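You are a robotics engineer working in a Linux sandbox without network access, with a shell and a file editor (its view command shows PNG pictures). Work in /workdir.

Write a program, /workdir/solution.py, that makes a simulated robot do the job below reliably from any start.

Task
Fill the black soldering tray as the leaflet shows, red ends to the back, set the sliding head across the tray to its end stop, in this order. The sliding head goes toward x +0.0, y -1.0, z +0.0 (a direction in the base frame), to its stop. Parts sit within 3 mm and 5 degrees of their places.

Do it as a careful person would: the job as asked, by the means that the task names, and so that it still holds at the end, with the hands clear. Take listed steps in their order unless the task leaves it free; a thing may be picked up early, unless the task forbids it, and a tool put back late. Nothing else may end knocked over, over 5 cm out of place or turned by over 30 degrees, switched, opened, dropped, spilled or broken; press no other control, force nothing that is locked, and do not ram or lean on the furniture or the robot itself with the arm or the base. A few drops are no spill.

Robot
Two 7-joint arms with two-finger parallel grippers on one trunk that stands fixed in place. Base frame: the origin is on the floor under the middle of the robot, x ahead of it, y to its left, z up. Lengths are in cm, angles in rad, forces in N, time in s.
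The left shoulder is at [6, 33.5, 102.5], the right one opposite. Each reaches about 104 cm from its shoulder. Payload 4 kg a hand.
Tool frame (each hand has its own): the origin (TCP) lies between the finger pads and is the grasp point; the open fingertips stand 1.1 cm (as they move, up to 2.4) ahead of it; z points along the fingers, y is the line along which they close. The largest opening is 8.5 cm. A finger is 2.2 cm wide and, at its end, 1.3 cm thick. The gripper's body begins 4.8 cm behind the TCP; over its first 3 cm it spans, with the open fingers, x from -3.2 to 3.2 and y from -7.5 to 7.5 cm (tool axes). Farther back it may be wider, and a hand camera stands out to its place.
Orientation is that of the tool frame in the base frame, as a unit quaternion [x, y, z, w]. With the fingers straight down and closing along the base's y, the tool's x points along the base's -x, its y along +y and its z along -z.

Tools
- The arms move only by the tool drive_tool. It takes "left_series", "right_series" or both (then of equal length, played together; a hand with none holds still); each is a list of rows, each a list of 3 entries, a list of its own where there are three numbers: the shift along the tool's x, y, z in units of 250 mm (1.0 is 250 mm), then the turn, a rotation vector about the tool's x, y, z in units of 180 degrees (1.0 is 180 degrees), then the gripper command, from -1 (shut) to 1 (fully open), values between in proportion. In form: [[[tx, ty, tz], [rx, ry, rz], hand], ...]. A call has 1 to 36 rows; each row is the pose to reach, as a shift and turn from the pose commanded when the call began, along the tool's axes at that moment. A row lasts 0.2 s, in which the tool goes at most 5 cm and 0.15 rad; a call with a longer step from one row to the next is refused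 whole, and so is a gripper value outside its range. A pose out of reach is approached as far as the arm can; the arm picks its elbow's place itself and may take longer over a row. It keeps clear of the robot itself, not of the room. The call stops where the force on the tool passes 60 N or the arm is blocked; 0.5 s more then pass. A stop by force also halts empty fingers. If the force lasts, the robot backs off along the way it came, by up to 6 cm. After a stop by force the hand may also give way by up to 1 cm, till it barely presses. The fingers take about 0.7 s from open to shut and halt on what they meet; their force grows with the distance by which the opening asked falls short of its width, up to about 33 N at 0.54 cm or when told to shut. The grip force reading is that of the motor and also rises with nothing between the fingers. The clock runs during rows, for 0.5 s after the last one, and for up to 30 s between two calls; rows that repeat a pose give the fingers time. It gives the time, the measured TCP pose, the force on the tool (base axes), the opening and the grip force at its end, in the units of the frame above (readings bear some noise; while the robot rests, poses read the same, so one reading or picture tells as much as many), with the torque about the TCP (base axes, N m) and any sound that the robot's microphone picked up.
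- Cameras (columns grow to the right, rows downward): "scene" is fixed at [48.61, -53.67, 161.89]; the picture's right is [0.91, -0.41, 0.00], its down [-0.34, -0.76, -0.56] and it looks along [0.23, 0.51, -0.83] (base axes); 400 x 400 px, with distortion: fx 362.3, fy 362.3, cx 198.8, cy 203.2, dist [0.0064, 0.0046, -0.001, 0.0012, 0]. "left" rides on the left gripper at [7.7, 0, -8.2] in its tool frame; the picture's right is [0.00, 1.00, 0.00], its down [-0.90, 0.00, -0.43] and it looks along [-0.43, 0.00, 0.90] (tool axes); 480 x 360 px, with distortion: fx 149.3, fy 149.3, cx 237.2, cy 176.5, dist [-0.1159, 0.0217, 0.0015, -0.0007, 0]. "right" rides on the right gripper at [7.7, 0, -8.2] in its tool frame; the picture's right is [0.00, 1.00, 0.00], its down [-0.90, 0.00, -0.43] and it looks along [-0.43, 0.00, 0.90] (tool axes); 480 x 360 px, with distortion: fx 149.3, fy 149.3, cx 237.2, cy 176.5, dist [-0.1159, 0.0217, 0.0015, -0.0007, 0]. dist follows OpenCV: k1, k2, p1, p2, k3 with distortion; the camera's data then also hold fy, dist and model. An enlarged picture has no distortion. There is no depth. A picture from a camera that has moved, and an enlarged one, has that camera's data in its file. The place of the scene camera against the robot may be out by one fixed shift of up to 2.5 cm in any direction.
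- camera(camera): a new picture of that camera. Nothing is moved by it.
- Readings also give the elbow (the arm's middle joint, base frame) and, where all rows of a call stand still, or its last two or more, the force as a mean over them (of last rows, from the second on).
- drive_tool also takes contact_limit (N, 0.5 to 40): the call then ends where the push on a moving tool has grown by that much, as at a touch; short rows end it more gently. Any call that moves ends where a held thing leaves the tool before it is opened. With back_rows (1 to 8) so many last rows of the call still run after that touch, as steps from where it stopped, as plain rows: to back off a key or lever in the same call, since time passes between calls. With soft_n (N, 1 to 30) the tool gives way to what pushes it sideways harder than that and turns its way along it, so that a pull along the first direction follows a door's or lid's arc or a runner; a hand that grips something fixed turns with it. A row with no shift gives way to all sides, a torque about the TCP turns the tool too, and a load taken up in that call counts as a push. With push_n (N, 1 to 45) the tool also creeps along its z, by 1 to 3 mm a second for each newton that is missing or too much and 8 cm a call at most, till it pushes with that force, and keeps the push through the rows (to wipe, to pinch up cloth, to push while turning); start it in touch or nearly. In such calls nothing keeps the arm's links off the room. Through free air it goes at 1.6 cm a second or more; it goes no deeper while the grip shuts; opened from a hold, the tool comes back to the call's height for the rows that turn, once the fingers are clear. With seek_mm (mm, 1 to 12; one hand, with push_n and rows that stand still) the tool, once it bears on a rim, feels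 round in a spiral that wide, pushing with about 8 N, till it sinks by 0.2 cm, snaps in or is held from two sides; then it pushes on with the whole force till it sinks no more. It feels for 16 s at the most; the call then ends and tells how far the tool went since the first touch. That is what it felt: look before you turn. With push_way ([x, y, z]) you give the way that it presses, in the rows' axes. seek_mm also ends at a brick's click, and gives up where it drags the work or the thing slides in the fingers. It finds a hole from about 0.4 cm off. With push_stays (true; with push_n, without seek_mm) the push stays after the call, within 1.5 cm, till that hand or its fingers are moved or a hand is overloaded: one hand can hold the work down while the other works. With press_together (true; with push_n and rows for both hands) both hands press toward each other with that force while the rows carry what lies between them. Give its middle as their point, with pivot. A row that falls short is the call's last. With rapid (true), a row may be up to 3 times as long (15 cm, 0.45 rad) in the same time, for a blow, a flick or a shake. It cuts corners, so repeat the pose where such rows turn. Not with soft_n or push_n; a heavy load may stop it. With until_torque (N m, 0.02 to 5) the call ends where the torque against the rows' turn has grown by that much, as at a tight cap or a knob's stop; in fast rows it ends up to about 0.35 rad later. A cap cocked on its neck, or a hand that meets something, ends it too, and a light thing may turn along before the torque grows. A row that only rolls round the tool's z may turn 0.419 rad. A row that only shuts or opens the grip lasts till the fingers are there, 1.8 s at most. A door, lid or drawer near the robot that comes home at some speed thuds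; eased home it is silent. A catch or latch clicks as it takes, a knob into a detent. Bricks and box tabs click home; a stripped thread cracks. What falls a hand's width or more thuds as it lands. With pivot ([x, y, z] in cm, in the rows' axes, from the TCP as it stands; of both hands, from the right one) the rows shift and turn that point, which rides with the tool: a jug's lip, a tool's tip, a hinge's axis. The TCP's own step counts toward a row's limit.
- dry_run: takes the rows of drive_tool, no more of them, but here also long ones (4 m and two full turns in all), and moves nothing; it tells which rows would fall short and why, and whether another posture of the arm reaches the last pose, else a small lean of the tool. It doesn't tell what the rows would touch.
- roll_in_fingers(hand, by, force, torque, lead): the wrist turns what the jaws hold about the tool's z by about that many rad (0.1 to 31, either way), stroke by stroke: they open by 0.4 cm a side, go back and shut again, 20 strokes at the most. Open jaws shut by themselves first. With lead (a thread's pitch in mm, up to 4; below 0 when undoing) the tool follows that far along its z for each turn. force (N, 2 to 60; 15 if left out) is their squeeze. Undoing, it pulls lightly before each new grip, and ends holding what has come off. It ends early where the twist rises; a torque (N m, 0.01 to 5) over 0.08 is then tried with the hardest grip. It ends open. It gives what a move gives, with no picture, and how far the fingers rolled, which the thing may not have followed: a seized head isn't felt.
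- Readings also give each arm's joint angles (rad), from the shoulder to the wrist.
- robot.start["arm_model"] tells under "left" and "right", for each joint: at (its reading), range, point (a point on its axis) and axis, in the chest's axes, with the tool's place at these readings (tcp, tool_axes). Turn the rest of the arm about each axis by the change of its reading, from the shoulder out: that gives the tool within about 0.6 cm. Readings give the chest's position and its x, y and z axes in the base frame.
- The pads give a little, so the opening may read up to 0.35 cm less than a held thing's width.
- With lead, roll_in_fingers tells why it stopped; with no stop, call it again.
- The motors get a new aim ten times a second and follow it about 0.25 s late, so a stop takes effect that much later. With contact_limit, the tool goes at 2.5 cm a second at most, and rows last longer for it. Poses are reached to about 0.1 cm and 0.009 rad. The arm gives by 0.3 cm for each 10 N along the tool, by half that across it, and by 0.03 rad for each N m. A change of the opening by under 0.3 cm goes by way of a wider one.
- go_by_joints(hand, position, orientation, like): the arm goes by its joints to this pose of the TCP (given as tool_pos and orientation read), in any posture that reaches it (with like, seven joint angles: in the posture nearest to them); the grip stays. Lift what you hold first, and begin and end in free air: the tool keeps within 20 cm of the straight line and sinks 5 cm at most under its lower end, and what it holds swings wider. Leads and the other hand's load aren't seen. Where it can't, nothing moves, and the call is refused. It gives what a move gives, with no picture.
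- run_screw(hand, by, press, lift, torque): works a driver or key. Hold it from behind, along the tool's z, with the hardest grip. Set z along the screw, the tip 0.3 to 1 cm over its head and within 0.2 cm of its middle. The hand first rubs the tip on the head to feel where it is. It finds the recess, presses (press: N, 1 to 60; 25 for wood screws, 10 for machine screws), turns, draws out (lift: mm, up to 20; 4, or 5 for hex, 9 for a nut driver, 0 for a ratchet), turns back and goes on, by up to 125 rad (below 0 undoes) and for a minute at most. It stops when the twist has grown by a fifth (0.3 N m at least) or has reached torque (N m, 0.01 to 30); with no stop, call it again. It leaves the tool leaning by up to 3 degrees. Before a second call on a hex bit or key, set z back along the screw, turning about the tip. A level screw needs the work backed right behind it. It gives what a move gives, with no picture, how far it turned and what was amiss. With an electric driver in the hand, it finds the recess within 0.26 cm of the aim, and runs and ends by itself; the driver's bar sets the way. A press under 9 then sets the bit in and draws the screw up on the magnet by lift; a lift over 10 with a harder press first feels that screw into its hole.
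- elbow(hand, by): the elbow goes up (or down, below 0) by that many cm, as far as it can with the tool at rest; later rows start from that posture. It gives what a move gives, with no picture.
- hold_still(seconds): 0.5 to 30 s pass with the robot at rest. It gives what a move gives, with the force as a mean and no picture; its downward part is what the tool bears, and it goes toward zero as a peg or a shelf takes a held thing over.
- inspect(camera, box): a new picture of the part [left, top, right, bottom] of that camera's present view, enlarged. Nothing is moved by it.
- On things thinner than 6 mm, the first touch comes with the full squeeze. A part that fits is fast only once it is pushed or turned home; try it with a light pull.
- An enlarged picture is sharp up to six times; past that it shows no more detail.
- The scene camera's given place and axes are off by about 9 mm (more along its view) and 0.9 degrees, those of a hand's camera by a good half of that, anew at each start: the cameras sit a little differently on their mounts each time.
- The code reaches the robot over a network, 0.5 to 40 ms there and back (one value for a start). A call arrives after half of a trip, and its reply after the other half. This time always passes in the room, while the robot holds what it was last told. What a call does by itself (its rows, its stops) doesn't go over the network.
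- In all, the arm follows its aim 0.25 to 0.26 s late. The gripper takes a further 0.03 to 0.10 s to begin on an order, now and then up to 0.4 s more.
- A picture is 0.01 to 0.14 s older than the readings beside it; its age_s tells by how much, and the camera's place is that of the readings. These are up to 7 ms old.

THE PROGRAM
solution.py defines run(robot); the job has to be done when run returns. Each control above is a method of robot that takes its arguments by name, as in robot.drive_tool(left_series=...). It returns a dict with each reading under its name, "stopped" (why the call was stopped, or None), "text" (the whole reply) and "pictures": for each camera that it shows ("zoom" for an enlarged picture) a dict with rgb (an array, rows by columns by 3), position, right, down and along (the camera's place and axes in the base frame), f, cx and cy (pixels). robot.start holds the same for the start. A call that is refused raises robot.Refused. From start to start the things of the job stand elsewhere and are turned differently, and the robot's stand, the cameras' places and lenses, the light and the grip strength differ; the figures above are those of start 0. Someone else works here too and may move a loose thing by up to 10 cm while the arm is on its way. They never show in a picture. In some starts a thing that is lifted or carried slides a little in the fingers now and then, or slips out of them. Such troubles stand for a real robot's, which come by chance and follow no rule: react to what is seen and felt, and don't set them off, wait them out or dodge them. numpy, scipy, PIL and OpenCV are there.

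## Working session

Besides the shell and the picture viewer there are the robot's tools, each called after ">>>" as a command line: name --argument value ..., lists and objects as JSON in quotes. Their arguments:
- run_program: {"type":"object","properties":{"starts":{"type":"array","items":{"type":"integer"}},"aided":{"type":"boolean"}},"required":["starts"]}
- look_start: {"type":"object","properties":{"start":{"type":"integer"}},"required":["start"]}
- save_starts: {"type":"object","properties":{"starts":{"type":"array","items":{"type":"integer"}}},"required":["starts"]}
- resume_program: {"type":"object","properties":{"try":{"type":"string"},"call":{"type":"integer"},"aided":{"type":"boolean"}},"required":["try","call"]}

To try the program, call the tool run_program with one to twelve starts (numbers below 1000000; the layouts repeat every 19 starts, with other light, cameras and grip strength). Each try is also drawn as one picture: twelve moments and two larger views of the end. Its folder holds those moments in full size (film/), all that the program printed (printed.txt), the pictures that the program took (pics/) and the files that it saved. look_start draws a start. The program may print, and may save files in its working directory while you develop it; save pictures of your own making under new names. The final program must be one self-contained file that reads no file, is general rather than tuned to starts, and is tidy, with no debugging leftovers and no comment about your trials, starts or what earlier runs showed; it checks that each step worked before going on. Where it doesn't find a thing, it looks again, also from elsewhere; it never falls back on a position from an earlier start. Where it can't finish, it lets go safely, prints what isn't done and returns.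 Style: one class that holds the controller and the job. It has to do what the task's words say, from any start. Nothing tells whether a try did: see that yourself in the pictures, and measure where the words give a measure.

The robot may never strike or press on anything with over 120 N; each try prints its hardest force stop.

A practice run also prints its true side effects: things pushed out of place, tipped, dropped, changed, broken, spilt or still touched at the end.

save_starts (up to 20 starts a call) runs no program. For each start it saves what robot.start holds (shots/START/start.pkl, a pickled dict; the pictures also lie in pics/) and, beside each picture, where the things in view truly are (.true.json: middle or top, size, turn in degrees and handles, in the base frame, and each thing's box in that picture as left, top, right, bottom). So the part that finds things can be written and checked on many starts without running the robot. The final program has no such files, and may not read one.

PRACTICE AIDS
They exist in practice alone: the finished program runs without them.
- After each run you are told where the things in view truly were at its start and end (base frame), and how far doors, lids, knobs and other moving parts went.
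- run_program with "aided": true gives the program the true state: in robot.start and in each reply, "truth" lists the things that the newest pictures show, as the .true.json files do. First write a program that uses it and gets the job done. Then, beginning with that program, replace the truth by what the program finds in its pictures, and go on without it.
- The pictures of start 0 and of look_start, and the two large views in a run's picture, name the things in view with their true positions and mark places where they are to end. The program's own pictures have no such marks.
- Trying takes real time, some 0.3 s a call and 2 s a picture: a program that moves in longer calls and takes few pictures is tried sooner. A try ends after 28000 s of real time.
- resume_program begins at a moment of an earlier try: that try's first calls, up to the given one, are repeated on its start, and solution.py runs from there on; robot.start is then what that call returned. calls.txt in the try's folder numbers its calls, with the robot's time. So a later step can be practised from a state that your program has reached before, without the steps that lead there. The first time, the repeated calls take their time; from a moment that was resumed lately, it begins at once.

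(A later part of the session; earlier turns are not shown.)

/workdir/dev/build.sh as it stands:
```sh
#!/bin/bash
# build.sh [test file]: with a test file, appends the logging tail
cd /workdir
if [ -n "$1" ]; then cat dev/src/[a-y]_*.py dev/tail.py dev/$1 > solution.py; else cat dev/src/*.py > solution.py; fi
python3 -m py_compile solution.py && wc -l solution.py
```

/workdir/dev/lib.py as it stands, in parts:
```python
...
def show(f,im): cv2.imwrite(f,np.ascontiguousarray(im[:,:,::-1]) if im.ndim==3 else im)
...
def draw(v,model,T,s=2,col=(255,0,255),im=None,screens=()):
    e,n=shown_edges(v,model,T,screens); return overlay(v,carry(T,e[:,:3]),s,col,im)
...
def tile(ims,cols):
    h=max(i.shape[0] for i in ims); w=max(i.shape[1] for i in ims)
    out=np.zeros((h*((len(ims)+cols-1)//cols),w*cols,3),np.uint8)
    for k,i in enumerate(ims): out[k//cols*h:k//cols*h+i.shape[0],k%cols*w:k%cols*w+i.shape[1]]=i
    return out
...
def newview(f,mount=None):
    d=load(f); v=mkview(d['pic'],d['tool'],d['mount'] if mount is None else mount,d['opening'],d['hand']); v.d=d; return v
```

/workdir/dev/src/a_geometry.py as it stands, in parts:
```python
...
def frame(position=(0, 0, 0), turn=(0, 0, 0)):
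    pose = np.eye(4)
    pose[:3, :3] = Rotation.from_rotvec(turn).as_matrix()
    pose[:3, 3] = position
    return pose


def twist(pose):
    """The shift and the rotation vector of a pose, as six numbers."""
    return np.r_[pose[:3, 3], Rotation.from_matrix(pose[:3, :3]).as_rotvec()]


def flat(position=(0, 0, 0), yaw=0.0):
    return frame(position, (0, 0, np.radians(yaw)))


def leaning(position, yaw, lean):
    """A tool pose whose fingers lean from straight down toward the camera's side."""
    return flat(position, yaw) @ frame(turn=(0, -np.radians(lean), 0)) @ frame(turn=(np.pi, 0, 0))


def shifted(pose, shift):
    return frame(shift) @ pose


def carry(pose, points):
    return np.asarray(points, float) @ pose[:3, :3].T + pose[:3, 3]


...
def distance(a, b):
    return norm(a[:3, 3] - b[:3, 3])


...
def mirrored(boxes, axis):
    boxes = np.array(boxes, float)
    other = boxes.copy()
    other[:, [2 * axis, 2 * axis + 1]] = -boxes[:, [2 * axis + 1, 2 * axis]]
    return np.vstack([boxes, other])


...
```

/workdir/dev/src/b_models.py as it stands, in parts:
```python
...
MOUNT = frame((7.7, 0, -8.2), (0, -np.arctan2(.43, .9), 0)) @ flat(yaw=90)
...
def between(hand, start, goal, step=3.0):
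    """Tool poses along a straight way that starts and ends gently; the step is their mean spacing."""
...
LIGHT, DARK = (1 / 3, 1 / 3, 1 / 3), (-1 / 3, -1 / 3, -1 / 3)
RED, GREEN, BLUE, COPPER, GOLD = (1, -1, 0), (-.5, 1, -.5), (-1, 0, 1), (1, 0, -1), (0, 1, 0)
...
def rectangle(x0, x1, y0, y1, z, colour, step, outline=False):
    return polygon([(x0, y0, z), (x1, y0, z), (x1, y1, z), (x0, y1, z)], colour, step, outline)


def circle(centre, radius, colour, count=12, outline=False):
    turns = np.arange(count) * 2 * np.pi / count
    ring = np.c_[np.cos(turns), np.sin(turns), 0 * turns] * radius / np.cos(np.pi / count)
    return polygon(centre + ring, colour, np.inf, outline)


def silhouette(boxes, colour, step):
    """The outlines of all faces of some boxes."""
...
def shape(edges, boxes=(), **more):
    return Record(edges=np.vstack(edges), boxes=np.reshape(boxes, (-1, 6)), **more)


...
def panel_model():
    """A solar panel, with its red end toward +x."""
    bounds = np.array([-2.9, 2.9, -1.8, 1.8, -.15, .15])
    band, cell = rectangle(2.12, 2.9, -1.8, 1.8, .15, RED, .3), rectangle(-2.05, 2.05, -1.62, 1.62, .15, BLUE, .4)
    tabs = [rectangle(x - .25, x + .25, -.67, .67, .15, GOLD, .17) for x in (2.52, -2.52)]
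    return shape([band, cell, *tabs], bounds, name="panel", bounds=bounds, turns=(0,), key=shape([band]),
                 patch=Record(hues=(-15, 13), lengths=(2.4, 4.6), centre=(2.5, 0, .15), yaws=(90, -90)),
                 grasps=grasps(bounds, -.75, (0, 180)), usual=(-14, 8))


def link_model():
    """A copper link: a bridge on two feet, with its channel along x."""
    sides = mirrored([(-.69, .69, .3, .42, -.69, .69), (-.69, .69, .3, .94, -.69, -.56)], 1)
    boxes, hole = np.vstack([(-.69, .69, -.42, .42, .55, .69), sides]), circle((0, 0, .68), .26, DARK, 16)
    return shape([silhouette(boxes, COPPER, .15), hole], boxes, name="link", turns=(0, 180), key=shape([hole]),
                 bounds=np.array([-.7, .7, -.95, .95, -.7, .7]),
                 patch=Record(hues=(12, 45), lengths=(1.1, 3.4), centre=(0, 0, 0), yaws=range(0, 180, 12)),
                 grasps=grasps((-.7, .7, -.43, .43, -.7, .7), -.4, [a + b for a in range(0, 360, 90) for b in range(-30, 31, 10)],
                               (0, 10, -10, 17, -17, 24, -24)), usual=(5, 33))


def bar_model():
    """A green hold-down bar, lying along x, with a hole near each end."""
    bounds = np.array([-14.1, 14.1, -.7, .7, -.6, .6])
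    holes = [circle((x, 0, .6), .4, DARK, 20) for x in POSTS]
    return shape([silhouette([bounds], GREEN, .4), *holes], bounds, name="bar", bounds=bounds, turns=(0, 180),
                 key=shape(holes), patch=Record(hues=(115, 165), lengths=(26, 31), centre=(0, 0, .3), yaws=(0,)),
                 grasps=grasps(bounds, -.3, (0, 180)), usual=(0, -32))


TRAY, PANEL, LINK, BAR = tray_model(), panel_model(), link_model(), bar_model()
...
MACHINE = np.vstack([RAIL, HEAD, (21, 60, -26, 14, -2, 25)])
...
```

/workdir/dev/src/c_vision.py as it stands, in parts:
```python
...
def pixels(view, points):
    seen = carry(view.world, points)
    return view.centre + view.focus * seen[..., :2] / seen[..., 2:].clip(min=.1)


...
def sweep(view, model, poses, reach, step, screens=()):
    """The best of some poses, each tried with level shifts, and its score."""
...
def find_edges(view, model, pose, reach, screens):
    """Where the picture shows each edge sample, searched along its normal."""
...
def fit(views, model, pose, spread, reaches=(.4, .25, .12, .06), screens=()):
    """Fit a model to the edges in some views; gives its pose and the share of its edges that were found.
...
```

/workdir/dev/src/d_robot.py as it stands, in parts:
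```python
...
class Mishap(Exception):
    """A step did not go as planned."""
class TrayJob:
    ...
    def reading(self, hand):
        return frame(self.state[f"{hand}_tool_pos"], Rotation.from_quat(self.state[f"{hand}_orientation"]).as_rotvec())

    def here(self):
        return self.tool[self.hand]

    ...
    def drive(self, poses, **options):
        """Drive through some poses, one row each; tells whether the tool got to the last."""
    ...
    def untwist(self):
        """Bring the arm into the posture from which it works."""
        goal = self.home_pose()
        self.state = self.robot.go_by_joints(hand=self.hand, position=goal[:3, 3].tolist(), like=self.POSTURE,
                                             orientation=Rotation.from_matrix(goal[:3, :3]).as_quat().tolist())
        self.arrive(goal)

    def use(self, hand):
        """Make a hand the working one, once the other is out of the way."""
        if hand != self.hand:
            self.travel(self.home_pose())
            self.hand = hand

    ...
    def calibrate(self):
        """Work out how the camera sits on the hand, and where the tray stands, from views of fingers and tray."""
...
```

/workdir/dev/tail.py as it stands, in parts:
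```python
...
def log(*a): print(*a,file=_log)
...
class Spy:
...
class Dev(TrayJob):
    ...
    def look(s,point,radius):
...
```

```bash
cd /workdir; grep '^M\|TEXT\|NOT\|REF' runs/018_start6/log.txt | cut -c1-230
```

```text
M start                  true-cmd [ 0.053  0.04  -0.033] read-cmd [-0.078 -0.019 -0.001] 0.95 yaw 0.0001 [0.5, -0.1, 0.0]
M soft tiny y            true-cmd [ 0.07  -0.002  0.009] read-cmd [-0.068 -0.059  0.039] 0.96 yaw 0.0003 [0.1, -0.1, 0.5]
M soft tiny y            true-cmd [ 0.065 -0.04  -0.006] read-cmd [-0.068 -0.099  0.029] 0.95 yaw 0.0003 [1.1, 0.5, -0.9]
M soft tiny y            true-cmd [ 0.098  0.02  -0.007] read-cmd [-0.078 -0.059  0.069] 0.95 yaw 0.0004 [1.0, 0.2, 1.1]
M soft tiny y            true-cmd [ 0.101 -0.026  0.005] read-cmd [-0.078 -0.099  0.089] 0.94 yaw 0.0004 [-0.3, -0.1, -0.2]
M soft tiny x            true-cmd [0.06  0.    0.021] read-cmd [-0.038  0.031  0.179] 0.93 yaw 0.0006 [-0.4, 0.4, -0.5]
M soft tiny x            true-cmd [ 0.085  0.009 -0.003] read-cmd [-0.018  0.031  0.159] 0.94 yaw 0.0005 [-0.2, -0.3, 0.1]
M soft tiny x            true-cmd [0.124 0.01  0.   ] read-cmd [0.022 0.031 0.159] 0.93 yaw 0.0004 [0.1, 0.0, -0.2]
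M soft up                true-cmd [ 0.073  0.034 -0.018] read-cmd [-0.138 -0.019 -0.001] 0.94 yaw 0.0006 [-0.5, 0.4, -0.2]
M soft down              true-cmd [ 0.097  0.026 -0.042] read-cmd [-0.038  0.041  0.009] 0.94 yaw 0.0003 [-0.5, 0.5, -1.3]
M soft up                true-cmd [0.116 0.033 0.041] read-cmd [0.022 0.061 0.039] 0.95 yaw 0.0006 [0.4, 0.6, -0.4]
M soft down              true-cmd [ 0.067  0.001 -0.013] read-cmd [-0.118  0.071  0.049] 0.95 yaw 0.0005 [0.3, -0.2, 0.2]
M soft up                true-cmd [ 0.065  0.021 -0.034] read-cmd [-0.218  0.031  0.179] 0.94 yaw 0.0004 [0.1, -1.3, -0.3]
M soft down              true-cmd [ 0.084  0.014 -0.034] read-cmd [-0.078 -0.019 -0.021] 0.94 yaw 0.0001 [0.2, -0.7, -0.2]
M soft side              true-cmd [ 0.028  0.02  -0.093] read-cmd [-0.058  0.111 -0.101] 0.94 yaw 0.0005 [0.3, -0.7, 0.3]
M soft back              true-cmd [ 0.065  0.033 -0.043] read-cmd [-0.048  0.031  0.049] 0.94 yaw 0.0006 [0.3, -0.3, 0.3]
M soft side              true-cmd [ 0.018  0.022 -0.024] read-cmd [-0.188  0.081 -0.051] 0.95 yaw 0.0005 [-0.1, 0.2, -1.0]
M soft back              true-cmd [ 0.095  0.034 -0.022] read-cmd [0.002 0.041 0.069] 0.94 yaw 0.0005 [-0.3, 0.3, 0.3]
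M softc up               true-cmd [ 0.1    0.019 -0.037] read-cmd [-0.008  0.021  0.029] 0.94 yaw 0.0004 [0.0, 0.0, -0.1]
M softc down             true-cmd [0.106 0.018 0.01 ] read-cmd [-0.058 -0.009  0.019] 0.93 yaw 0.0004 [0.0, 0.0, 0.0]
M softc up               true-cmd [0.083 0.034 0.02 ] read-cmd [0.002 0.091 0.099] 0.94 yaw 0.0005 [0.3, -1.0, -0.1]
M softc down             true-cmd [ 0.078  0.045 -0.051] read-cmd [-0.038  0.031  0.009] 0.94 yaw 0.0003 [-0.1, -0.8, 0.6]
M soft zero              true-cmd [ 0.074  0.046 -0.035] read-cmd [-0.038  0.031  0.029] 0.94 yaw 0.0004 [-0.6, 0.4, -0.6]
M soft zero              true-cmd [ 0.073  0.045 -0.038] read-cmd [-0.038  0.031  0.019] 0.95 yaw 0.0004 [-0.1, 0.7, 0.4]
M plain zero             true-cmd [ 0.073  0.045 -0.037] read-cmd [-0.038  0.031  0.019] 0.95 yaw 0.0004 [0.8, -0.2, -0.8]
M plain zero             true-cmd [ 0.074  0.048 -0.039] read-cmd [-0.048  0.031  0.019] 0.94 yaw 0.0004 [0.1, 0.4, 0.0]
M plain grip             true-cmd [ 0.016  0.077 -0.091] read-cmd [-0.038  0.031  0.009] 0.89 yaw 0.0008 [-0.1, -0.2, -0.5]
M plain grip             true-cmd [ 0.018  0.073 -0.069] read-cmd [-0.028  0.031  0.029] 0.91 yaw 0.0011 [0.4, 0.1, -0.6]
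M plain up               true-cmd [-0.005  0.091  0.036] read-cmd [-0.188  0.101  0.139] 0.93 yaw 0.001 [0.7, -0.5, -0.1]
M soft down              true-cmd [ 0.002  0.085 -0.022] read-cmd [-0.018  0.001  0.089] 0.91 yaw 0.0011 [-0.3, 0.3, 0.3]
M soft turn              true-cmd [0.048 0.105 0.058] read-cmd [0.062 0.101 0.179] 0.92 yaw -0.0077 [-0.3, 0.5, 0.1]
M soft turn              true-cmd [0.045 0.106 0.059] read-cmd [0.072 0.101 0.169] 0.93 yaw -0.0077 [1.2, 0.0, -0.6]
M creep y                true-cmd [ 0.071  0.123 -0.063] read-cmd [-0.058 -0.029  0.059] 0.93 yaw -0.0079 [-0.2, -0.3, 0.6]
M creep y                true-cmd [ 0.107  0.11  -0.145] read-cmd [ 0.022  0.071 -0.061] 0.93 yaw -0.0078 [0.0, -0.6, -0.5]
M creep y                true-cmd [ 0.037  0.049 -0.228] read-cmd [ 0.062 -0.099 -0.131] 0.91 yaw -0.0075 [0.5, -1.1, 0.7]
```

```bash
cd /workdir; cat > dev/t_scale.py <<'E'
def run(robot):
    j=Dev(Spy(robot))
    for j.hand in ('right','left'): j.untwist()
    old=j.travel
    def travel(goal):
        old(shifted(goal,(0,0,.5))); j.drive([goal,goal],soft_n=30)
    j.travel=travel
    def arrive(aim):
        if j.state['stopped'] or distance(j.reading(j.hand),aim)>.7: raise Mishap('lost')
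        j.tool[j.hand]=aim; return True
    j.arrive=arrive
    def ring(point,r,away,shifts,lean=12):
        base=leaning((0,0,0),0,lean); base[:3,3]=point-carry(base,(0,0,away))
        j.travel(base)
        for d in shifts:
            j.drive(between(j.hand,j.here(),shifted(base,d),1.5)+[shifted(base,d)],soft_n=30); j.look(point,r)
    S=[(0,0,0),(0,4,0),(0,-4,0),(-5,0,1),(-9,0,0),(-4,4,1),(-4,-4,1),(0,0,3)]
    def scale_tray(): ring(carry(j.tray,(0,3,0)),7,7,S)
    def scale_panel(p): ring(p,5.5,5,S)
    def scale_link(p): ring(p,3.5,5,[(0,0,0),(0,3,0),(0,-3,0),(-5,0,1),(-8,0,0),(-4,3,1),(-4,-3,1),(0,0,3)])
    def scale_bar(p): ring(p,14,6,S)
    T=robot.start['truth']
    j.calibrate(); log('M mount',twist(inv(MOUNT)@j.mount['left']),twist(j.tray))
    scale_tray()
    scale_panel(np.array(min((t for t in T if 'solar' in t['name']),key=lambda t:abs(t['centre'][1]-10))['centre']))
    scale_link(np.array(min((t for t in T if 'link' in t['name']),key=lambda t:t['centre'][0])['centre']))
    j.use('right'); j.calibrate(); log('M mount',twist(inv(MOUNT)@j.mount['right']),twist(j.tray))
    scale_bar(np.array(min((t for t in T if 'bar' in t['name']),key=lambda t:t['centre'][0])['centre']))
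E
dev/build.sh t_scale.py
```

```text
1022 solution.py
```

>>> run_program --starts '[1,6,3]' --aided true

```text
start 1: the program ran to its end; ended at 145 s after 106 calls; force stops 0; side effects: none; picture: runs/019_start1/film.png
truly, at the start (base frame, cm): red-ended solar panel middle [57.5, 29.0, 75.5], turned 179.0 degrees; red-ended solar panel middle [57.5, 22.3, 75.5], turned -179.0 degrees; red-ended solar panel middle [57.4, 15.6, 75.5], turned 0.0 degrees; red-ended solar panel middle [57.3, 8.9, 75.5], turned 178.0 degrees; red-ended solar panel middle [57.3, 2.2, 75.5], turned -2.0 degrees; red-ended solar panel middle [57.2, -4.5, 75.5], turned 179.0 degrees; red-ended solar panel middle [57.1, -11.2, 75.5], turned 177.0 degrees; red-ended solar panel middle [57.0, -17.9, 75.5], turned -1.0 degrees; copper link middle [64.9, 31.8, 74.7], turned -13.0 degrees; copper link middle [68.4, 31.8, 74.7], turned -23.0 degrees; copper link middle [72.9, 33.5, 74.7], turned -14.0 degrees; copper link middle [88.3, 27.8, 74.7], turned -17.0 degrees; hold-down bar middle [72.2, -31.2, 74.6], turned -2.0 degrees; hold-down bar middle [70.7, -37.6, 74.6], turned -11.0 degrees; sliding head middle [76.1, 21.0, 85.6], slid to 0.0 (shut 0.0, open 41.0); long panel board middle [57.3, 5.6, 74.7], turned -91.0 degrees
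truly, at the end (base frame, cm): red-ended solar panel middle [57.5, 29.0, 75.5], turned 179.0 degrees; red-ended solar panel middle [57.5, 22.3, 75.5], turned -179.0 degrees; red-ended solar panel middle [57.4, 15.6, 75.5], turned 0.0 degrees; red-ended solar panel middle [57.3, 8.9, 75.5], turned 178.0 degrees; red-ended solar panel middle [57.3, 2.2, 75.5], turned -2.0 degrees; red-ended solar panel middle [57.2, -4.5, 75.5], turned 179.0 degrees; red-ended solar panel middle [57.1, -11.2, 75.5], turned 177.0 degrees; red-ended solar panel middle [57.0, -17.9, 75.5], turned -1.0 degrees; copper link middle [64.9, 31.8, 74.7], turned -13.0 degrees; copper link middle [68.4, 31.8, 74.7], turned -23.0 degrees; copper link middle [72.9, 33.5, 74.7], turned -14.0 degrees; copper link middle [88.3, 27.8, 74.7], turned -17.0 degrees; hold-down bar middle [72.2, -31.2, 74.6], turned -2.0 degrees; hold-down bar middle [70.7, -37.6, 74.6], turned -11.0 degrees; sliding head middle [76.1, 21.0, 85.6], slid to 0.0 (shut 0.0, open 41.0); new brush middle [62.5, -48.0, 76.3], turned -90.0 degrees
truly, parts that move: sliding head slides from 0 (shut) to 410 (open) mm: 0 at the start, 0 to 0 on the way, 0 at the end

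start 6: the program ran to its end; ended at 146 s after 106 calls; force stops 0; side effects: none; picture: runs/019_start6/film.png
truly, at the start (base frame, cm): red-ended solar panel middle [55.1, 23.9, 75.5], turned 179.0 degrees; red-ended solar panel middle [55.0, 17.2, 75.5], turned -179.0 degrees; red-ended solar panel middle [54.9, 10.5, 75.5], turned 0.0 degrees; red-ended solar panel middle [54.8, 3.8, 75.5], turned 178.0 degrees; red-ended solar panel middle [54.7, -2.9, 75.5], turned -2.0 degrees; red-ended solar panel middle [54.6, -9.6, 75.5], turned 179.0 degrees; red-ended solar panel middle [54.5, -16.3, 75.5], turned 177.0 degrees; red-ended solar panel middle [54.5, -23.0, 75.5], turned -1.0 degrees; copper link middle [61.0, 28.5, 74.7], turned 9.0 degrees; copper link middle [67.6, 34.0, 74.7], turned 6.0 degrees; copper link middle [71.9, 36.0, 74.7], turned 1.0 degrees; hold-down bar middle [73.8, -29.8, 74.6], turned 1.0 degrees; hold-down bar middle [67.7, -39.2, 74.6], turned -3.0 degrees; sliding head middle [76.1, 21.0, 85.6], slid to 0.0 (shut 0.0, open 41.0); long panel board middle [54.8, 0.4, 74.7], turned -91.0 degrees; red test lead middle [59.5, 47.8, 74.3]
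truly, at the end (base frame, cm): red-ended solar panel middle [55.1, 23.9, 75.5], turned 179.0 degrees; red-ended solar panel middle [55.0, 17.2, 75.5], turned -179.0 degrees; red-ended solar panel middle [54.9, 10.5, 75.5], turned 0.0 degrees; red-ended solar panel middle [54.8, 3.8, 75.5], turned 178.0 degrees; red-ended solar panel middle [54.7, -2.9, 75.5], turned -2.0 degrees; red-ended solar panel middle [54.6, -9.6, 75.5], turned 179.0 degrees; red-ended solar panel middle [54.5, -16.3, 75.5], turned 177.0 degrees; red-ended solar panel middle [54.5, -23.0, 75.5], turned -1.0 degrees; copper link middle [61.0, 28.5, 74.7], turned 9.0 degrees; copper link middle [67.6, 34.0, 74.7], turned 6.0 degrees; copper link middle [71.9, 36.0, 74.7], turned 1.0 degrees; hold-down bar middle [73.8, -29.8, 74.6], turned 1.0 degrees; hold-down bar middle [67.7, -39.2, 74.6], turned -3.0 degrees; sliding head middle [76.1, 21.0, 85.6], slid to 0.0 (shut 0.0, open 41.0); new brush middle [62.5, -48.0, 76.3], turned -90.0 degrees; brush hood middle [68.5, -65.0, 81.3], turned -90.0 degrees
truly, parts that move: sliding head slides from 0 (shut) to 410 (open) mm: 0 at the start, 0 to 0 on the way, 0 at the end

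start 3: the program ran to its end; ended at 148 s after 108 calls; force stops 0; side effects: none; picture: runs/019_start3/film.png
truly, at the start (base frame, cm): red-ended solar panel middle [54.2, 28.4, 75.5], turned -178.0 degrees; red-ended solar panel middle [54.4, 21.7, 75.5], turned -176.0 degrees; red-ended solar panel middle [54.7, 15.0, 75.5], turned 3.0 degrees; red-ended solar panel middle [54.9, 8.3, 75.5], turned -179.0 degrees; red-ended solar panel middle [55.2, 1.6, 75.5], turned 1.0 degrees; red-ended solar panel middle [55.4, -5.1, 75.5], turned -178.0 degrees; red-ended solar panel middle [55.6, -11.8, 75.5], turned -180.0 degrees; red-ended solar panel middle [55.9, -18.5, 75.5], turned 2.0 degrees; copper link middle [72.2, 36.9, 74.7], turned -15.0 degrees; copper link middle [63.2, 32.2, 74.7], turned -3.0 degrees; copper link middle [76.0, 31.1, 74.7], turned -32.0 degrees; copper link middle [81.2, 34.5, 74.7], turned -29.0 degrees; hold-down bar middle [74.5, -31.5, 74.6], turned -1.0 degrees; hold-down bar middle [70.3, -38.1, 74.6], turned -13.0 degrees; sliding head middle [76.1, 21.0, 85.6], slid to 0.0 (shut 0.0, open 41.0); long panel board middle [55.0, 5.0, 74.7], turned -88.0 degrees
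truly, at the end (base frame, cm): red-ended solar panel middle [54.2, 28.4, 75.5], turned -178.0 degrees; red-ended solar panel middle [54.4, 21.7, 75.5], turned -176.0 degrees; red-ended solar panel middle [54.7, 15.0, 75.5], turned 3.0 degrees; red-ended solar panel middle [54.9, 8.3, 75.5], turned -179.0 degrees; red-ended solar panel middle [55.2, 1.6, 75.5], turned 1.0 degrees; red-ended solar panel middle [55.4, -5.1, 75.5], turned -178.0 degrees; red-ended solar panel middle [55.6, -11.8, 75.5], turned -180.0 degrees; red-ended solar panel middle [55.9, -18.5, 75.5], turned 2.0 degrees; copper link middle [72.2, 36.9, 74.7], turned -15.0 degrees; copper link middle [63.2, 32.2, 74.7], turned -3.0 degrees; copper link middle [76.0, 31.1, 74.7], turned -32.0 degrees; copper link middle [81.2, 34.5, 74.7], turned -29.0 degrees; hold-down bar middle [74.5, -31.5, 74.6], turned -1.0 degrees; hold-down bar middle [70.3, -38.1, 74.6], turned -13.0 degrees; sliding head middle [76.1, 21.0, 85.6], slid to 0.0 (shut 0.0, open 41.0); new brush middle [62.5, -48.0, 76.3], turned -90.0 degrees
truly, parts that move: sliding head slides from 0 (shut) to 410 (open) mm: 0 at the start, 0 to 0 on the way, 0 at the end
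```

```bash
cd /workdir; grep -h '^M\|TEXT\|NOT\|REF\|calib \|# sighting' runs/019_start*/log.txt | cut -c1-230
```

```text
# sighting 1.0 [70.5   -1.874 76.346 -0.    -0.001  0.   ]
# sighting 0.996 [70.5   -1.894 76.325 -0.005 -0.002 -0.   ]
# sighting 1.0 [70.47  -1.96  76.396  0.001  0.007  0.002]
# sighting 0.938 [70.604 -2.003 76.468 -0.003  0.001  0.   ]
# calib left [ 0.024 -0.034  0.005 -0.003 -0.001  0.003 70.501 -1.936 76.375 -0.17 ] [0.04  0.058 0.052 0.02  0.048 0.03 ] 4 [ 0.001  0.013 -0.003 -0.007]
M mount [-0.223  0.623  0.204 -0.003 -0.001  0.003] [70.501 -1.936 76.375  0.     0.    -0.003]
# sighting 1.0 [70.411 -2.001 76.294 -0.    -0.004  0.001]
# sighting 0.997 [70.372 -1.903 76.247  0.009 -0.006  0.005]
# sighting 1.0 [70.283 -2.042 76.294 -0.005  0.01   0.001]
# sighting 0.942 [70.46  -1.896 76.478  0.003 -0.005 -0.002]
# calib right [ 0.017 -0.077  0.021 -0.007 -0.     0.003 70.379 -2.007 76.307 -0.14 ] [0.03  0.04  0.07  0.04  0.056 0.073] 4 [-0.013  0.015 -0.009  0.008]
M mount [ 0.317 -0.102  0.586 -0.007 -0.     0.003] [70.379 -2.007 76.307  0.     0.    -0.002]
# sighting 0.994 [70.536 -2.01  76.221  0.008 -0.003 -0.001]
# sighting 0.992 [70.621 -2.155 76.277 -0.003 -0.015 -0.003]
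# sighting 1.0 [70.458 -2.294 76.221 -0.009  0.001 -0.006]
# sighting 0.94 [70.552 -2.041 76.197  0.011 -0.004 -0.   ]
# calib left [-0.153 -0.024  0.01  -0.002  0.012 -0.002 70.498 -2.123 76.223  0.05 ] [0.015 0.013 0.029 0.037 0.04  0.032] 4 [-0.011  0.013 -0.001 -0.002]
M mount [-0.239 -0.077 -0.85  -0.002  0.012 -0.002] [70.498 -2.123 76.223  0.     0.     0.001]
# sighting 1.0 [70.421 -2.039 76.275 -0.007  0.007  0.006]
# sighting 0.997 [70.651 -2.12  76.314  0.001 -0.012  0.006]
# sighting 1.0 [70.526 -1.984 76.298  0.006  0.002  0.006]
# sighting 0.934 [70.545 -2.09  76.313 -0.01   0.003  0.003]
# calib right [ 0.106  0.025 -0.007  0.002 -0.008  0.004 70.527 -2.057 76.308  0.003] [0.046 0.038 0.029 0.03  0.074 0.033] 4 [0.009 0.006 0.004 0.012]
M mount [ 0.091 -0.178  0.408  0.002 -0.008  0.004] [70.527 -2.057 76.308  0.     0.     0.   ]
# sighting 0.991 [70.337 -2.016 76.37   0.002  0.006 -0.005]
# sighting 0.983 [70.36  -1.945 76.348  0.001 -0.006 -0.009]
# sighting 1.0 [70.416 -2.028 76.263  0.005 -0.005 -0.01 ]
# sighting 0.937 [70.366 -2.013 76.223  0.006  0.003 -0.007]
# calib left [-0.05   0.05  -0.012  0.004  0.002 -0.006 70.388 -1.992 76.313 -0.117] [0.023 0.01  0.065 0.043 0.033 0.051] 4 [-0.007 -0.011 -0.003 -0.01 ]
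M mount [-0.031 -0.113  0.06   0.004  0.002 -0.006] [70.388 -1.992 76.313  0.     0.    -0.002]
# sighting 1.0 [70.525 -2.21  76.427 -0.01   0.001  0.002]
# sighting 0.981 [70.669 -2.143 76.532 -0.002 -0.01  -0.003]
# sighting 1.0 [70.564 -2.179 76.602  0.004 -0.     0.002]
# sighting 0.938 [70.623 -2.204 76.51  -0.011  0.004 -0.001]
# calib right [ 0.097  0.035 -0.006  0.002 -0.008  0.    70.574 -2.164 76.526 -0.065] [0.03  0.051 0.039 0.034 0.057 0.052] 4 [-0.016  0.02  -0.007  0.004]
M mount [ 0.108  0.097 -0.121  0.002 -0.008  0.   ] [70.574 -2.164 76.526  0.     0.    -0.001]
```

```bash
cd /workdir; cat > /tmp/w/s.py <<'E'
exec(open('/workdir/dev/lib.py').read())
def rings(run):
    out={}
    for f in sorted(glob.glob(f'{run}/v*.pkl')):
        v=newview(f)
        if v.d['who']=='ring': v.screens.append((v.d['tray'],MACHINE)); out.setdefault(v.d['who2'][6:],[]).append(v)
    return out
def start(name,m,V):
    v=V[0]
    if name=='tray': return v.d['tray']
    t=min((t for t in v.d['truth'] if 'yaw' in t),key=lambda t:norm(np.array(t['centre'])-v.d['point']))
    p=flat(t['centre'],t['yaw']+{'panel':180,'link':0,'bar':0}[name])
    return sweep(v,m,[p@flat(yaw=a) for a in((0,90) if name=='link' else (0,))],.5,.08)[0]
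if __name__=='__main__':
  for run in sorted(glob.glob('runs/019_*')):
    for name,V in rings(run).items():
        m={'tray':TRAY,'panel':PANEL,'link':LINK,'bar':BAR}[name]
        p0=start(name,m,V); P=[];E=[]
        for v in V:
            p,q=fit([v],m,p0,(.5,.5,.5,.002,.002,.05),(.25,.15,.1,.06)); P.append(p[:3,3]); E.append(v.eye)
        P=np.array(P);E=np.array(E); D=P-E
        # P = X + s*D + w x D
        A=np.vstack([np.c_[np.eye(3),d[:,None],np.array([[0,d[2],-d[1]],[-d[2],0,d[0]],[d[1],-d[0],0]])] for d in D])
        x=np.linalg.lstsq(np.vstack([A,np.c_[np.zeros((3,4)),np.eye(3)*5]]),np.r_[P.ravel(),0,0,0],rcond=None)[0]
        print(run[-6:],name.ljust(6),'scale err %.4f'%x[3],'rot',x[4:],'X-tray',x[:3]-V[0].d['tray'][:3,3],'res',(A@x-P.ravel()).reshape(-1,3).std(0),'q',round(q,2))
E
python3 /tmp/w/s.py
```

```text
start1 tray   scale err 0.0014 rot [ 0.002 -0.001  0.   ] X-tray [ 0.085 -0.049  0.017] res [0.029 0.022 0.035] q 1.0
start1 panel  scale err 0.0078 rot [ 0.002  0.002 -0.001] X-tray [-12.879  10.914  -0.946] res [0.023 0.027 0.026] q 0.94
start1 link   scale err 0.0077 rot [ 0.015 -0.019  0.002] X-tray [-5.618 33.672 -1.811] res [0.024 0.032 0.039] q 0.91
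start1 bar    scale err 0.0281 rot [-0.006  0.009  0.004] X-tray [  0.013 -35.61   -1.85 ] res [0.17  0.049 0.17 ] q 0.96
start3 tray   scale err 0.0015 rot [ 0.002  0.002 -0.   ] X-tray [ 0.043 -0.     0.059] res [0.024 0.015 0.022] q 1.0
start3 panel  scale err 0.0126 rot [ 0.005  0.006 -0.001] X-tray [-15.605  10.182  -0.72 ] res [0.012 0.021 0.022] q 0.95
start3 link   scale err 0.0079 rot [ 0.012 -0.012  0.003] X-tray [-7.655 34.084 -1.595] res [0.016 0.026 0.046] q 0.81
start3 bar    scale err 0.0237 rot [0.001 0.014 0.004] X-tray [ -0.162 -35.996  -1.809] res [0.173 0.068 0.183] q 0.98
start6 tray   scale err 0.0013 rot [0.006 0.006 0.002] X-tray [ 0.106 -0.187 -0.036] res [0.036 0.021 0.038] q 1.0
start6 panel  scale err 0.0065 rot [0.003 0.005 0.001] X-tray [-15.517  12.193  -0.871] res [0.019 0.023 0.018] q 0.92
start6 link   scale err 0.0099 rot [ 0.008 -0.007  0.002] X-tray [-9.42  29.949 -1.612] res [0.021 0.02  0.03 ] q 0.88
start6 bar    scale err 0.0024 rot [-0.001  0.016 -0.002] X-tray [ -2.835 -37.28   -2.218] res [0.188 0.062 0.114] q 1.0
```

```bash
cd /workdir; cat > /tmp/w/s2.py <<'E'
exec(open('/tmp/w/s.py').read().split("if __name__")[0])
def panel(p):
    bx0,bx1,by,cx0,cx1,cy,tx,tw,ty,zc,zt=p
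    return shape([rectangle(bx0,bx1,-by,by,.15,RED,.301),rectangle(cx0,cx1,-cy,cy,zc,BLUE,.4),*[rectangle(x-tw,x+tw,-ty,ty,zt,GOLD,.17) for x in(tx,-tx)]],PANEL.bounds)
def link(p):
    L,W,F,top,foot,inner,r,zr=p
    sides=mirrored([(-L,L,inner,W,-.69,top),(-L,L,inner,F,-.69,foot)],1); b=np.vstack([(-L,L,-W,W,.55,top),sides])
    return shape([silhouette(b,COPPER,.1501),circle((0,0,zr),r,DARK,16)],b)
def bar(p):
    L,W,bot,hx,r=p; b=np.array([-L,L,-W,W,bot,.6])
    return shape([silhouette([b],GREEN,.41),*[circle((x,0,.6),r,DARK,20) for x in(hx,-hx)]],b)
CASES=dict(panel=(panel,[2.12,2.9,1.8,-2.05,2.05,1.62,2.52,.25,.67,.15,.15]),link=(link,[.69,.42,.94,.69,-.56,.3,.26,.68]),bar=(bar,[14.1,.7,-.6,13.1,.4]))
R={run:rings(run) for run in sorted(glob.glob('runs/019_*'))}
for name,(mk,p0) in CASES.items():
    p0=np.array(p0); m=mk(p0); J=np.stack([(mk(p0+1e-5*e).edges[:,:3]-m.edges[:,:3])/1e-5 for e in np.eye(len(p0))],-1)
    for sel in [[r] for r in R]+[list(R)]:
        data=[];poses=[]
        for k,run in enumerate(sel):
            V=R[run][name]; pose,q=fit(V,m,start(name,m,V),(.5,.5,.5,.002,.002,.05),(.25,.15,.1,.08)); poses.append(pose)
            for v in V:
                pv,_=fit([v],m,pose,(.1,.1,.1,.002,.002,.01),(.15,.08))
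                f=find_edges(v,m,pv,.08,()); idx=[np.argmin(norm(m.edges[:,:3]-x,axis=1)) for x in f.points]
                data.append((k,f,np.array(idx)))
        n=len(p0); nk=len(sel)
        def res(x):
            P=m.edges[:,:3]+J@x[:n]; out=[]
            for i,(k,f,idx) in enumerate(data):
                T=shifted(poses[k]@frame(x[n+6*k:n+6*k+3],x[n+6*k+3:n+6*k+6]),x[n+6*nk+3*i:n+6*nk+3*i+3])
                out.append(((pixels(f.view,carry(T,P[idx]))-f.spots)*f.normals).sum(1)/1.5)
            return np.concatenate(out+[x[:n]/.3,x[n+6*nk:]/.025]+[x[n+6*k+3:n+6*k+5]/.005 for k in range(nk)])
        r=least_squares(res,np.zeros(n+6*nk+3*len(data)),loss='soft_l1',f_scale=.5)
        print(name,len(sel),p0+r.x[:n],'rms',round(1.5*np.median(abs(r.fun)),3),'z',[round((poses[k]@frame(r.x[n+6*k:n+6*k+3]))[2,3]-R[run][name][0].d['tray'][2,3],3) for k,run in enumerate(sel)])
E
time python3 /tmp/w/s2.py
```

```text
panel 1 [ 2.118  2.886  1.79  -2.015  2.106  1.594  2.501  0.243  0.658  0.16   0.162] rms 0.108 z [np.float64(-0.932)]
panel 1 [ 2.108  2.871  1.784 -2.009  2.094  1.588  2.491  0.241  0.654  0.154  0.157] rms 0.101 z [np.float64(-0.72)]
panel 1 [ 2.125  2.891  1.792 -2.022  2.11   1.597  2.504  0.244  0.661  0.174  0.172] rms 0.114 z [np.float64(-0.881)]
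panel 3 [ 2.114  2.88   1.787 -2.014  2.103  1.591  2.497  0.242  0.657  0.162  0.162] rms 0.111 z [np.float64(-0.909), np.float64(-0.76), np.float64(-0.823)]
link 1 [ 0.689  0.415  0.938  0.582 -0.629  0.281  0.263  0.628] rms 0.33 z [np.float64(-1.814)]
link 1 [ 0.69   0.418  0.939  0.609 -0.602  0.273  0.268  0.701] rms 0.262 z [np.float64(-1.642)]
link 1 [ 0.687  0.414  0.935  0.614 -0.588  0.272  0.272  0.687] rms 0.272 z [np.float64(-1.629)]
link 3 [ 0.688  0.416  0.937  0.603 -0.604  0.274  0.268  0.678] rms 0.296 z [np.float64(-1.835), np.float64(-1.609), np.float64(-1.639)]
bar 1 [14.074  0.668 -0.737 13.114  0.365] rms 0.101 z [np.float64(-1.822)]
bar 1 [14.071  0.671 -0.723 13.115  0.33 ] rms 0.107 z [np.float64(-1.754)]
bar 1 [14.082  0.674 -0.651 13.112  0.354] rms 0.108 z [np.float64(-1.74)]
bar 3 [14.063  0.671 -0.707 13.102  0.349] rms 0.115 z [np.float64(-1.834), np.float64(-1.754), np.float64(-1.723)]
real	0m21.446s
user	0m26.875s
sys	0m0.639s
```

```bash
cd /workdir; cat > /tmp/w/s3.py <<'E'
exec(open('/tmp/w/s2.py').read().split("R={run")[0])
R=rings('runs/019_start6'); m=link([.688,.416,.937,.603,-.604,.274,.268,.678]); V=R['link']
pose,q=fit(V,m,start('link',m,V),(.5,.5,.5,.002,.002,.05),(.25,.15,.1,.08))
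ims=[]
for k in (0,1,3,4,5,7):
    v=V[k]; p,_=fit([v],m,pose,(.1,.1,.1,.002,.002,.01),(.15,.08)); im=draw(v,m,p,3,(0,255,0)); c=((pixels(v,p[:3,3])+.5)*3).astype(int)
    ims.append(im[max(0,c[1]-200):c[1]+200,max(0,c[0]-200):c[0]+200])
show('/tmp/w/o.png',tile(ims,3))
m=bar([14.063,.671,-.707,13.102,.349]); V=R['bar']
pose,q=fit(V,m,start('bar',m,V),(.5,.5,.5,.002,.002,.05),(.25,.15,.1,.08))
show('/tmp/w/o2.png',tile([draw(V[k],m,pose,1,(255,0,255)) for k in (0,1,3,4)],2))
E
python3 /tmp/w/s3.py
```

```text
(no output)
```

View /tmp/w/o.png

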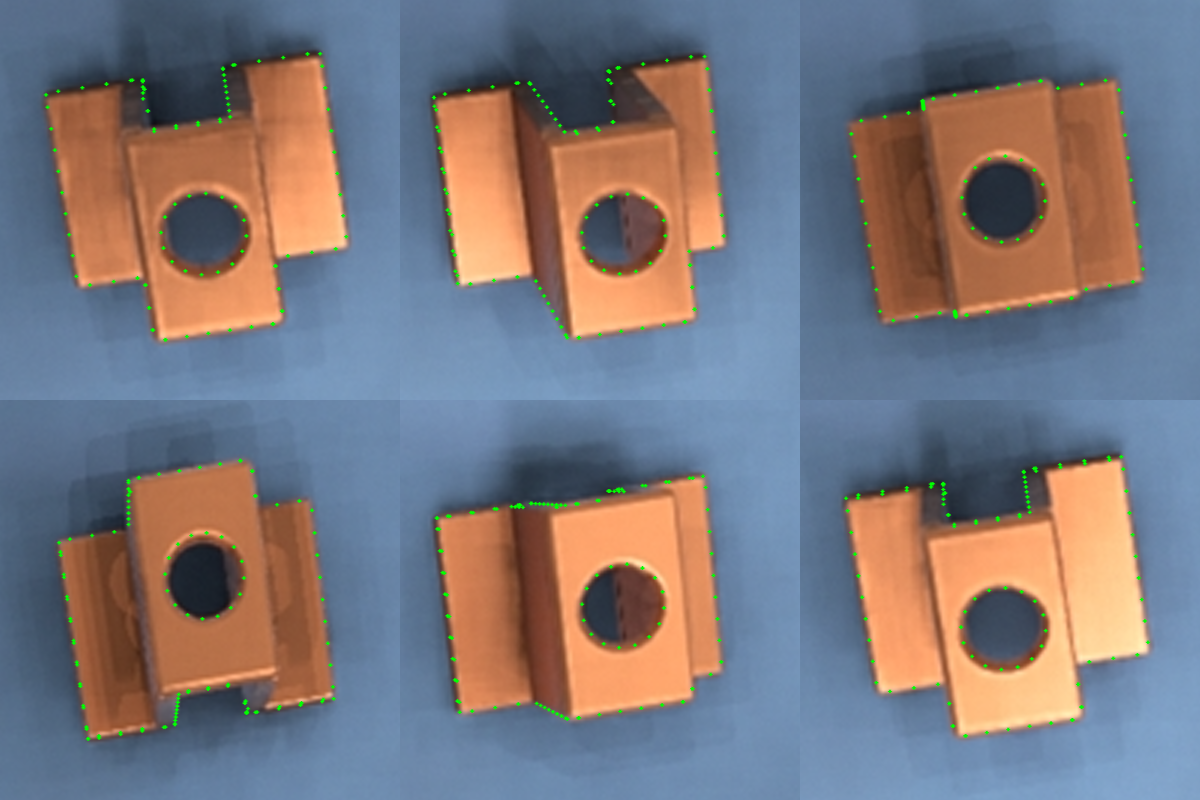

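View /tmp/w/o2.png

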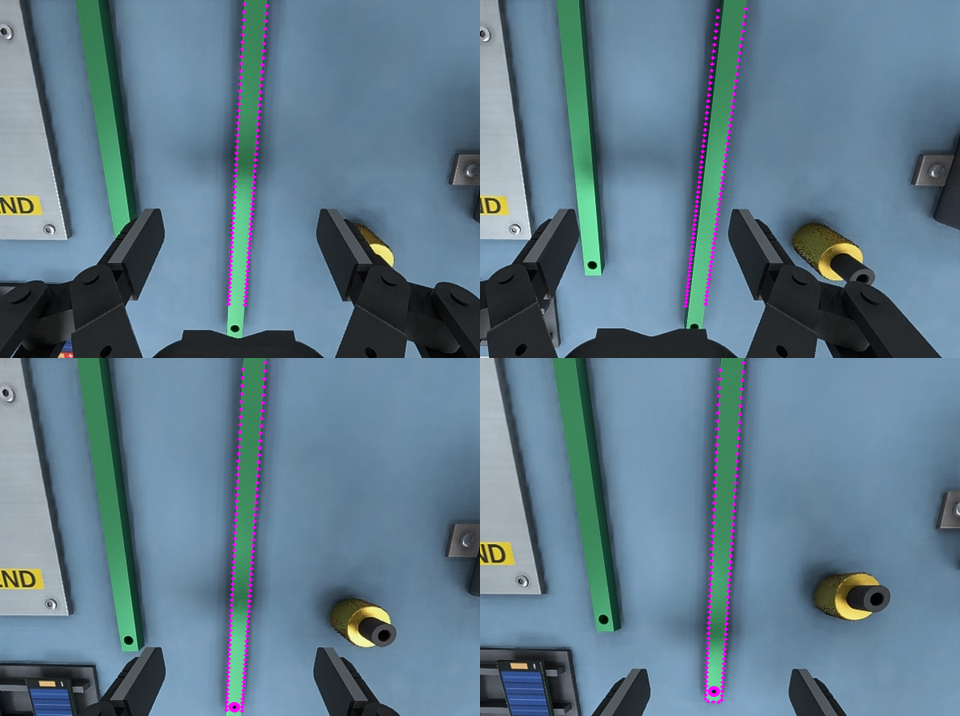

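```bash
cd /workdir; python3 - <<'E'
p='/workdir/dev/src/b_models.py'; s=open(p).read()
s=s.replace("rectangle(2.12, 2.9, -1.8, 1.8, .15, RED, .3), rectangle(-2.05, 2.05, -1.62, 1.62, .15, BLUE, .4)","rectangle(2.11, 2.88, -1.79, 1.79, .16, RED, .3), rectangle(-2.01, 2.1, -1.59, 1.59, .16, BLUE, .4)")
s=s.replace("rectangle(x - .25, x + .25, -.67, .67, .15, GOLD, .17) for x in (2.52, -2.52)","rectangle(x - .24, x + .24, -.66, .66, .16, GOLD, .17) for x in (2.5, -2.5)")
s=s.replace("[(-.69, .69, .3, .42, -.69, .69), (-.69, .69, .3, .94, -.69, -.56)]","[(-.69, .69, .28, .415, -.69, .62), (-.69, .69, .28, .935, -.69, -.6)]")
s=s.replace("(-.69, .69, -.42, .42, .55, .69), sides]), circle((0, 0, .68), .26, DARK, 16)","(-.69, .69, -.415, .415, .55, .62), sides]), circle((0, 0, .68), .268, DARK, 16)")
s=s.replace("silhouette([bounds], GREEN, .4)","silhouette([bounds * (1, 1, .96, .96, 1, 1)], GREEN, .4)").replace("circle((x, 0, .6), .4, DARK, 20)","circle((x, 0, .6), .37, DARK, 20)")
open(p,'w').write(s)
E
python3 /tmp/w/s.py
```

```text
start1 tray   scale err 0.0014 rot [ 0.002 -0.001  0.   ] X-tray [ 0.085 -0.049  0.017] res [0.029 0.022 0.035] q 1.0
start1 panel  scale err -0.0025 rot [ 0.002  0.001 -0.001] X-tray [-12.89   10.915  -0.955] res [0.023 0.027 0.024] q 0.98
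start1 link   scale err 0.0016 rot [ 0.014 -0.013  0.002] X-tray [-5.512 33.687 -1.787] res [0.025 0.034 0.033] q 0.95
start1 bar    scale err -0.0025 rot [ 0.003 -0.002 -0.001] X-tray [  0.286 -35.792  -1.807] res [0.017 0.011 0.034] q 1.0
start3 tray   scale err 0.0015 rot [ 0.002  0.002 -0.   ] X-tray [ 0.043 -0.     0.059] res [0.024 0.015 0.022] q 1.0
start3 panel  scale err 0.0023 rot [ 0.007  0.005 -0.001] X-tray [-15.619  10.163  -0.728] res [0.013 0.021 0.023] q 1.0
start3 link   scale err -0.0003 rot [ 0.01  -0.003  0.003] X-tray [-7.509 34.118 -1.607] res [0.02  0.02  0.028] q 0.95
start3 bar    scale err 0.0008 rot [0.004 0.012 0.001] X-tray [  0.01  -36.015  -1.937] res [0.027 0.018 0.044] q 1.0
start6 tray   scale err 0.0013 rot [0.006 0.006 0.002] X-tray [ 0.106 -0.187 -0.036] res [0.036 0.021 0.038] q 1.0
start6 panel  scale err -0.0034 rot [0.003 0.006 0.001] X-tray [-15.496  12.199  -0.883] res [0.02  0.024 0.019] q 0.99
start6 link   scale err 0.0019 rot [ 0.01  -0.001  0.001] X-tray [-9.315 29.923 -1.608] res [0.017 0.022 0.034] q 0.98
start6 bar    scale err -0.0050 rot [-0.002  0.011 -0.005] X-tray [ -2.799 -37.05   -2.062] res [0.061 0.035 0.014] q 1.0
```

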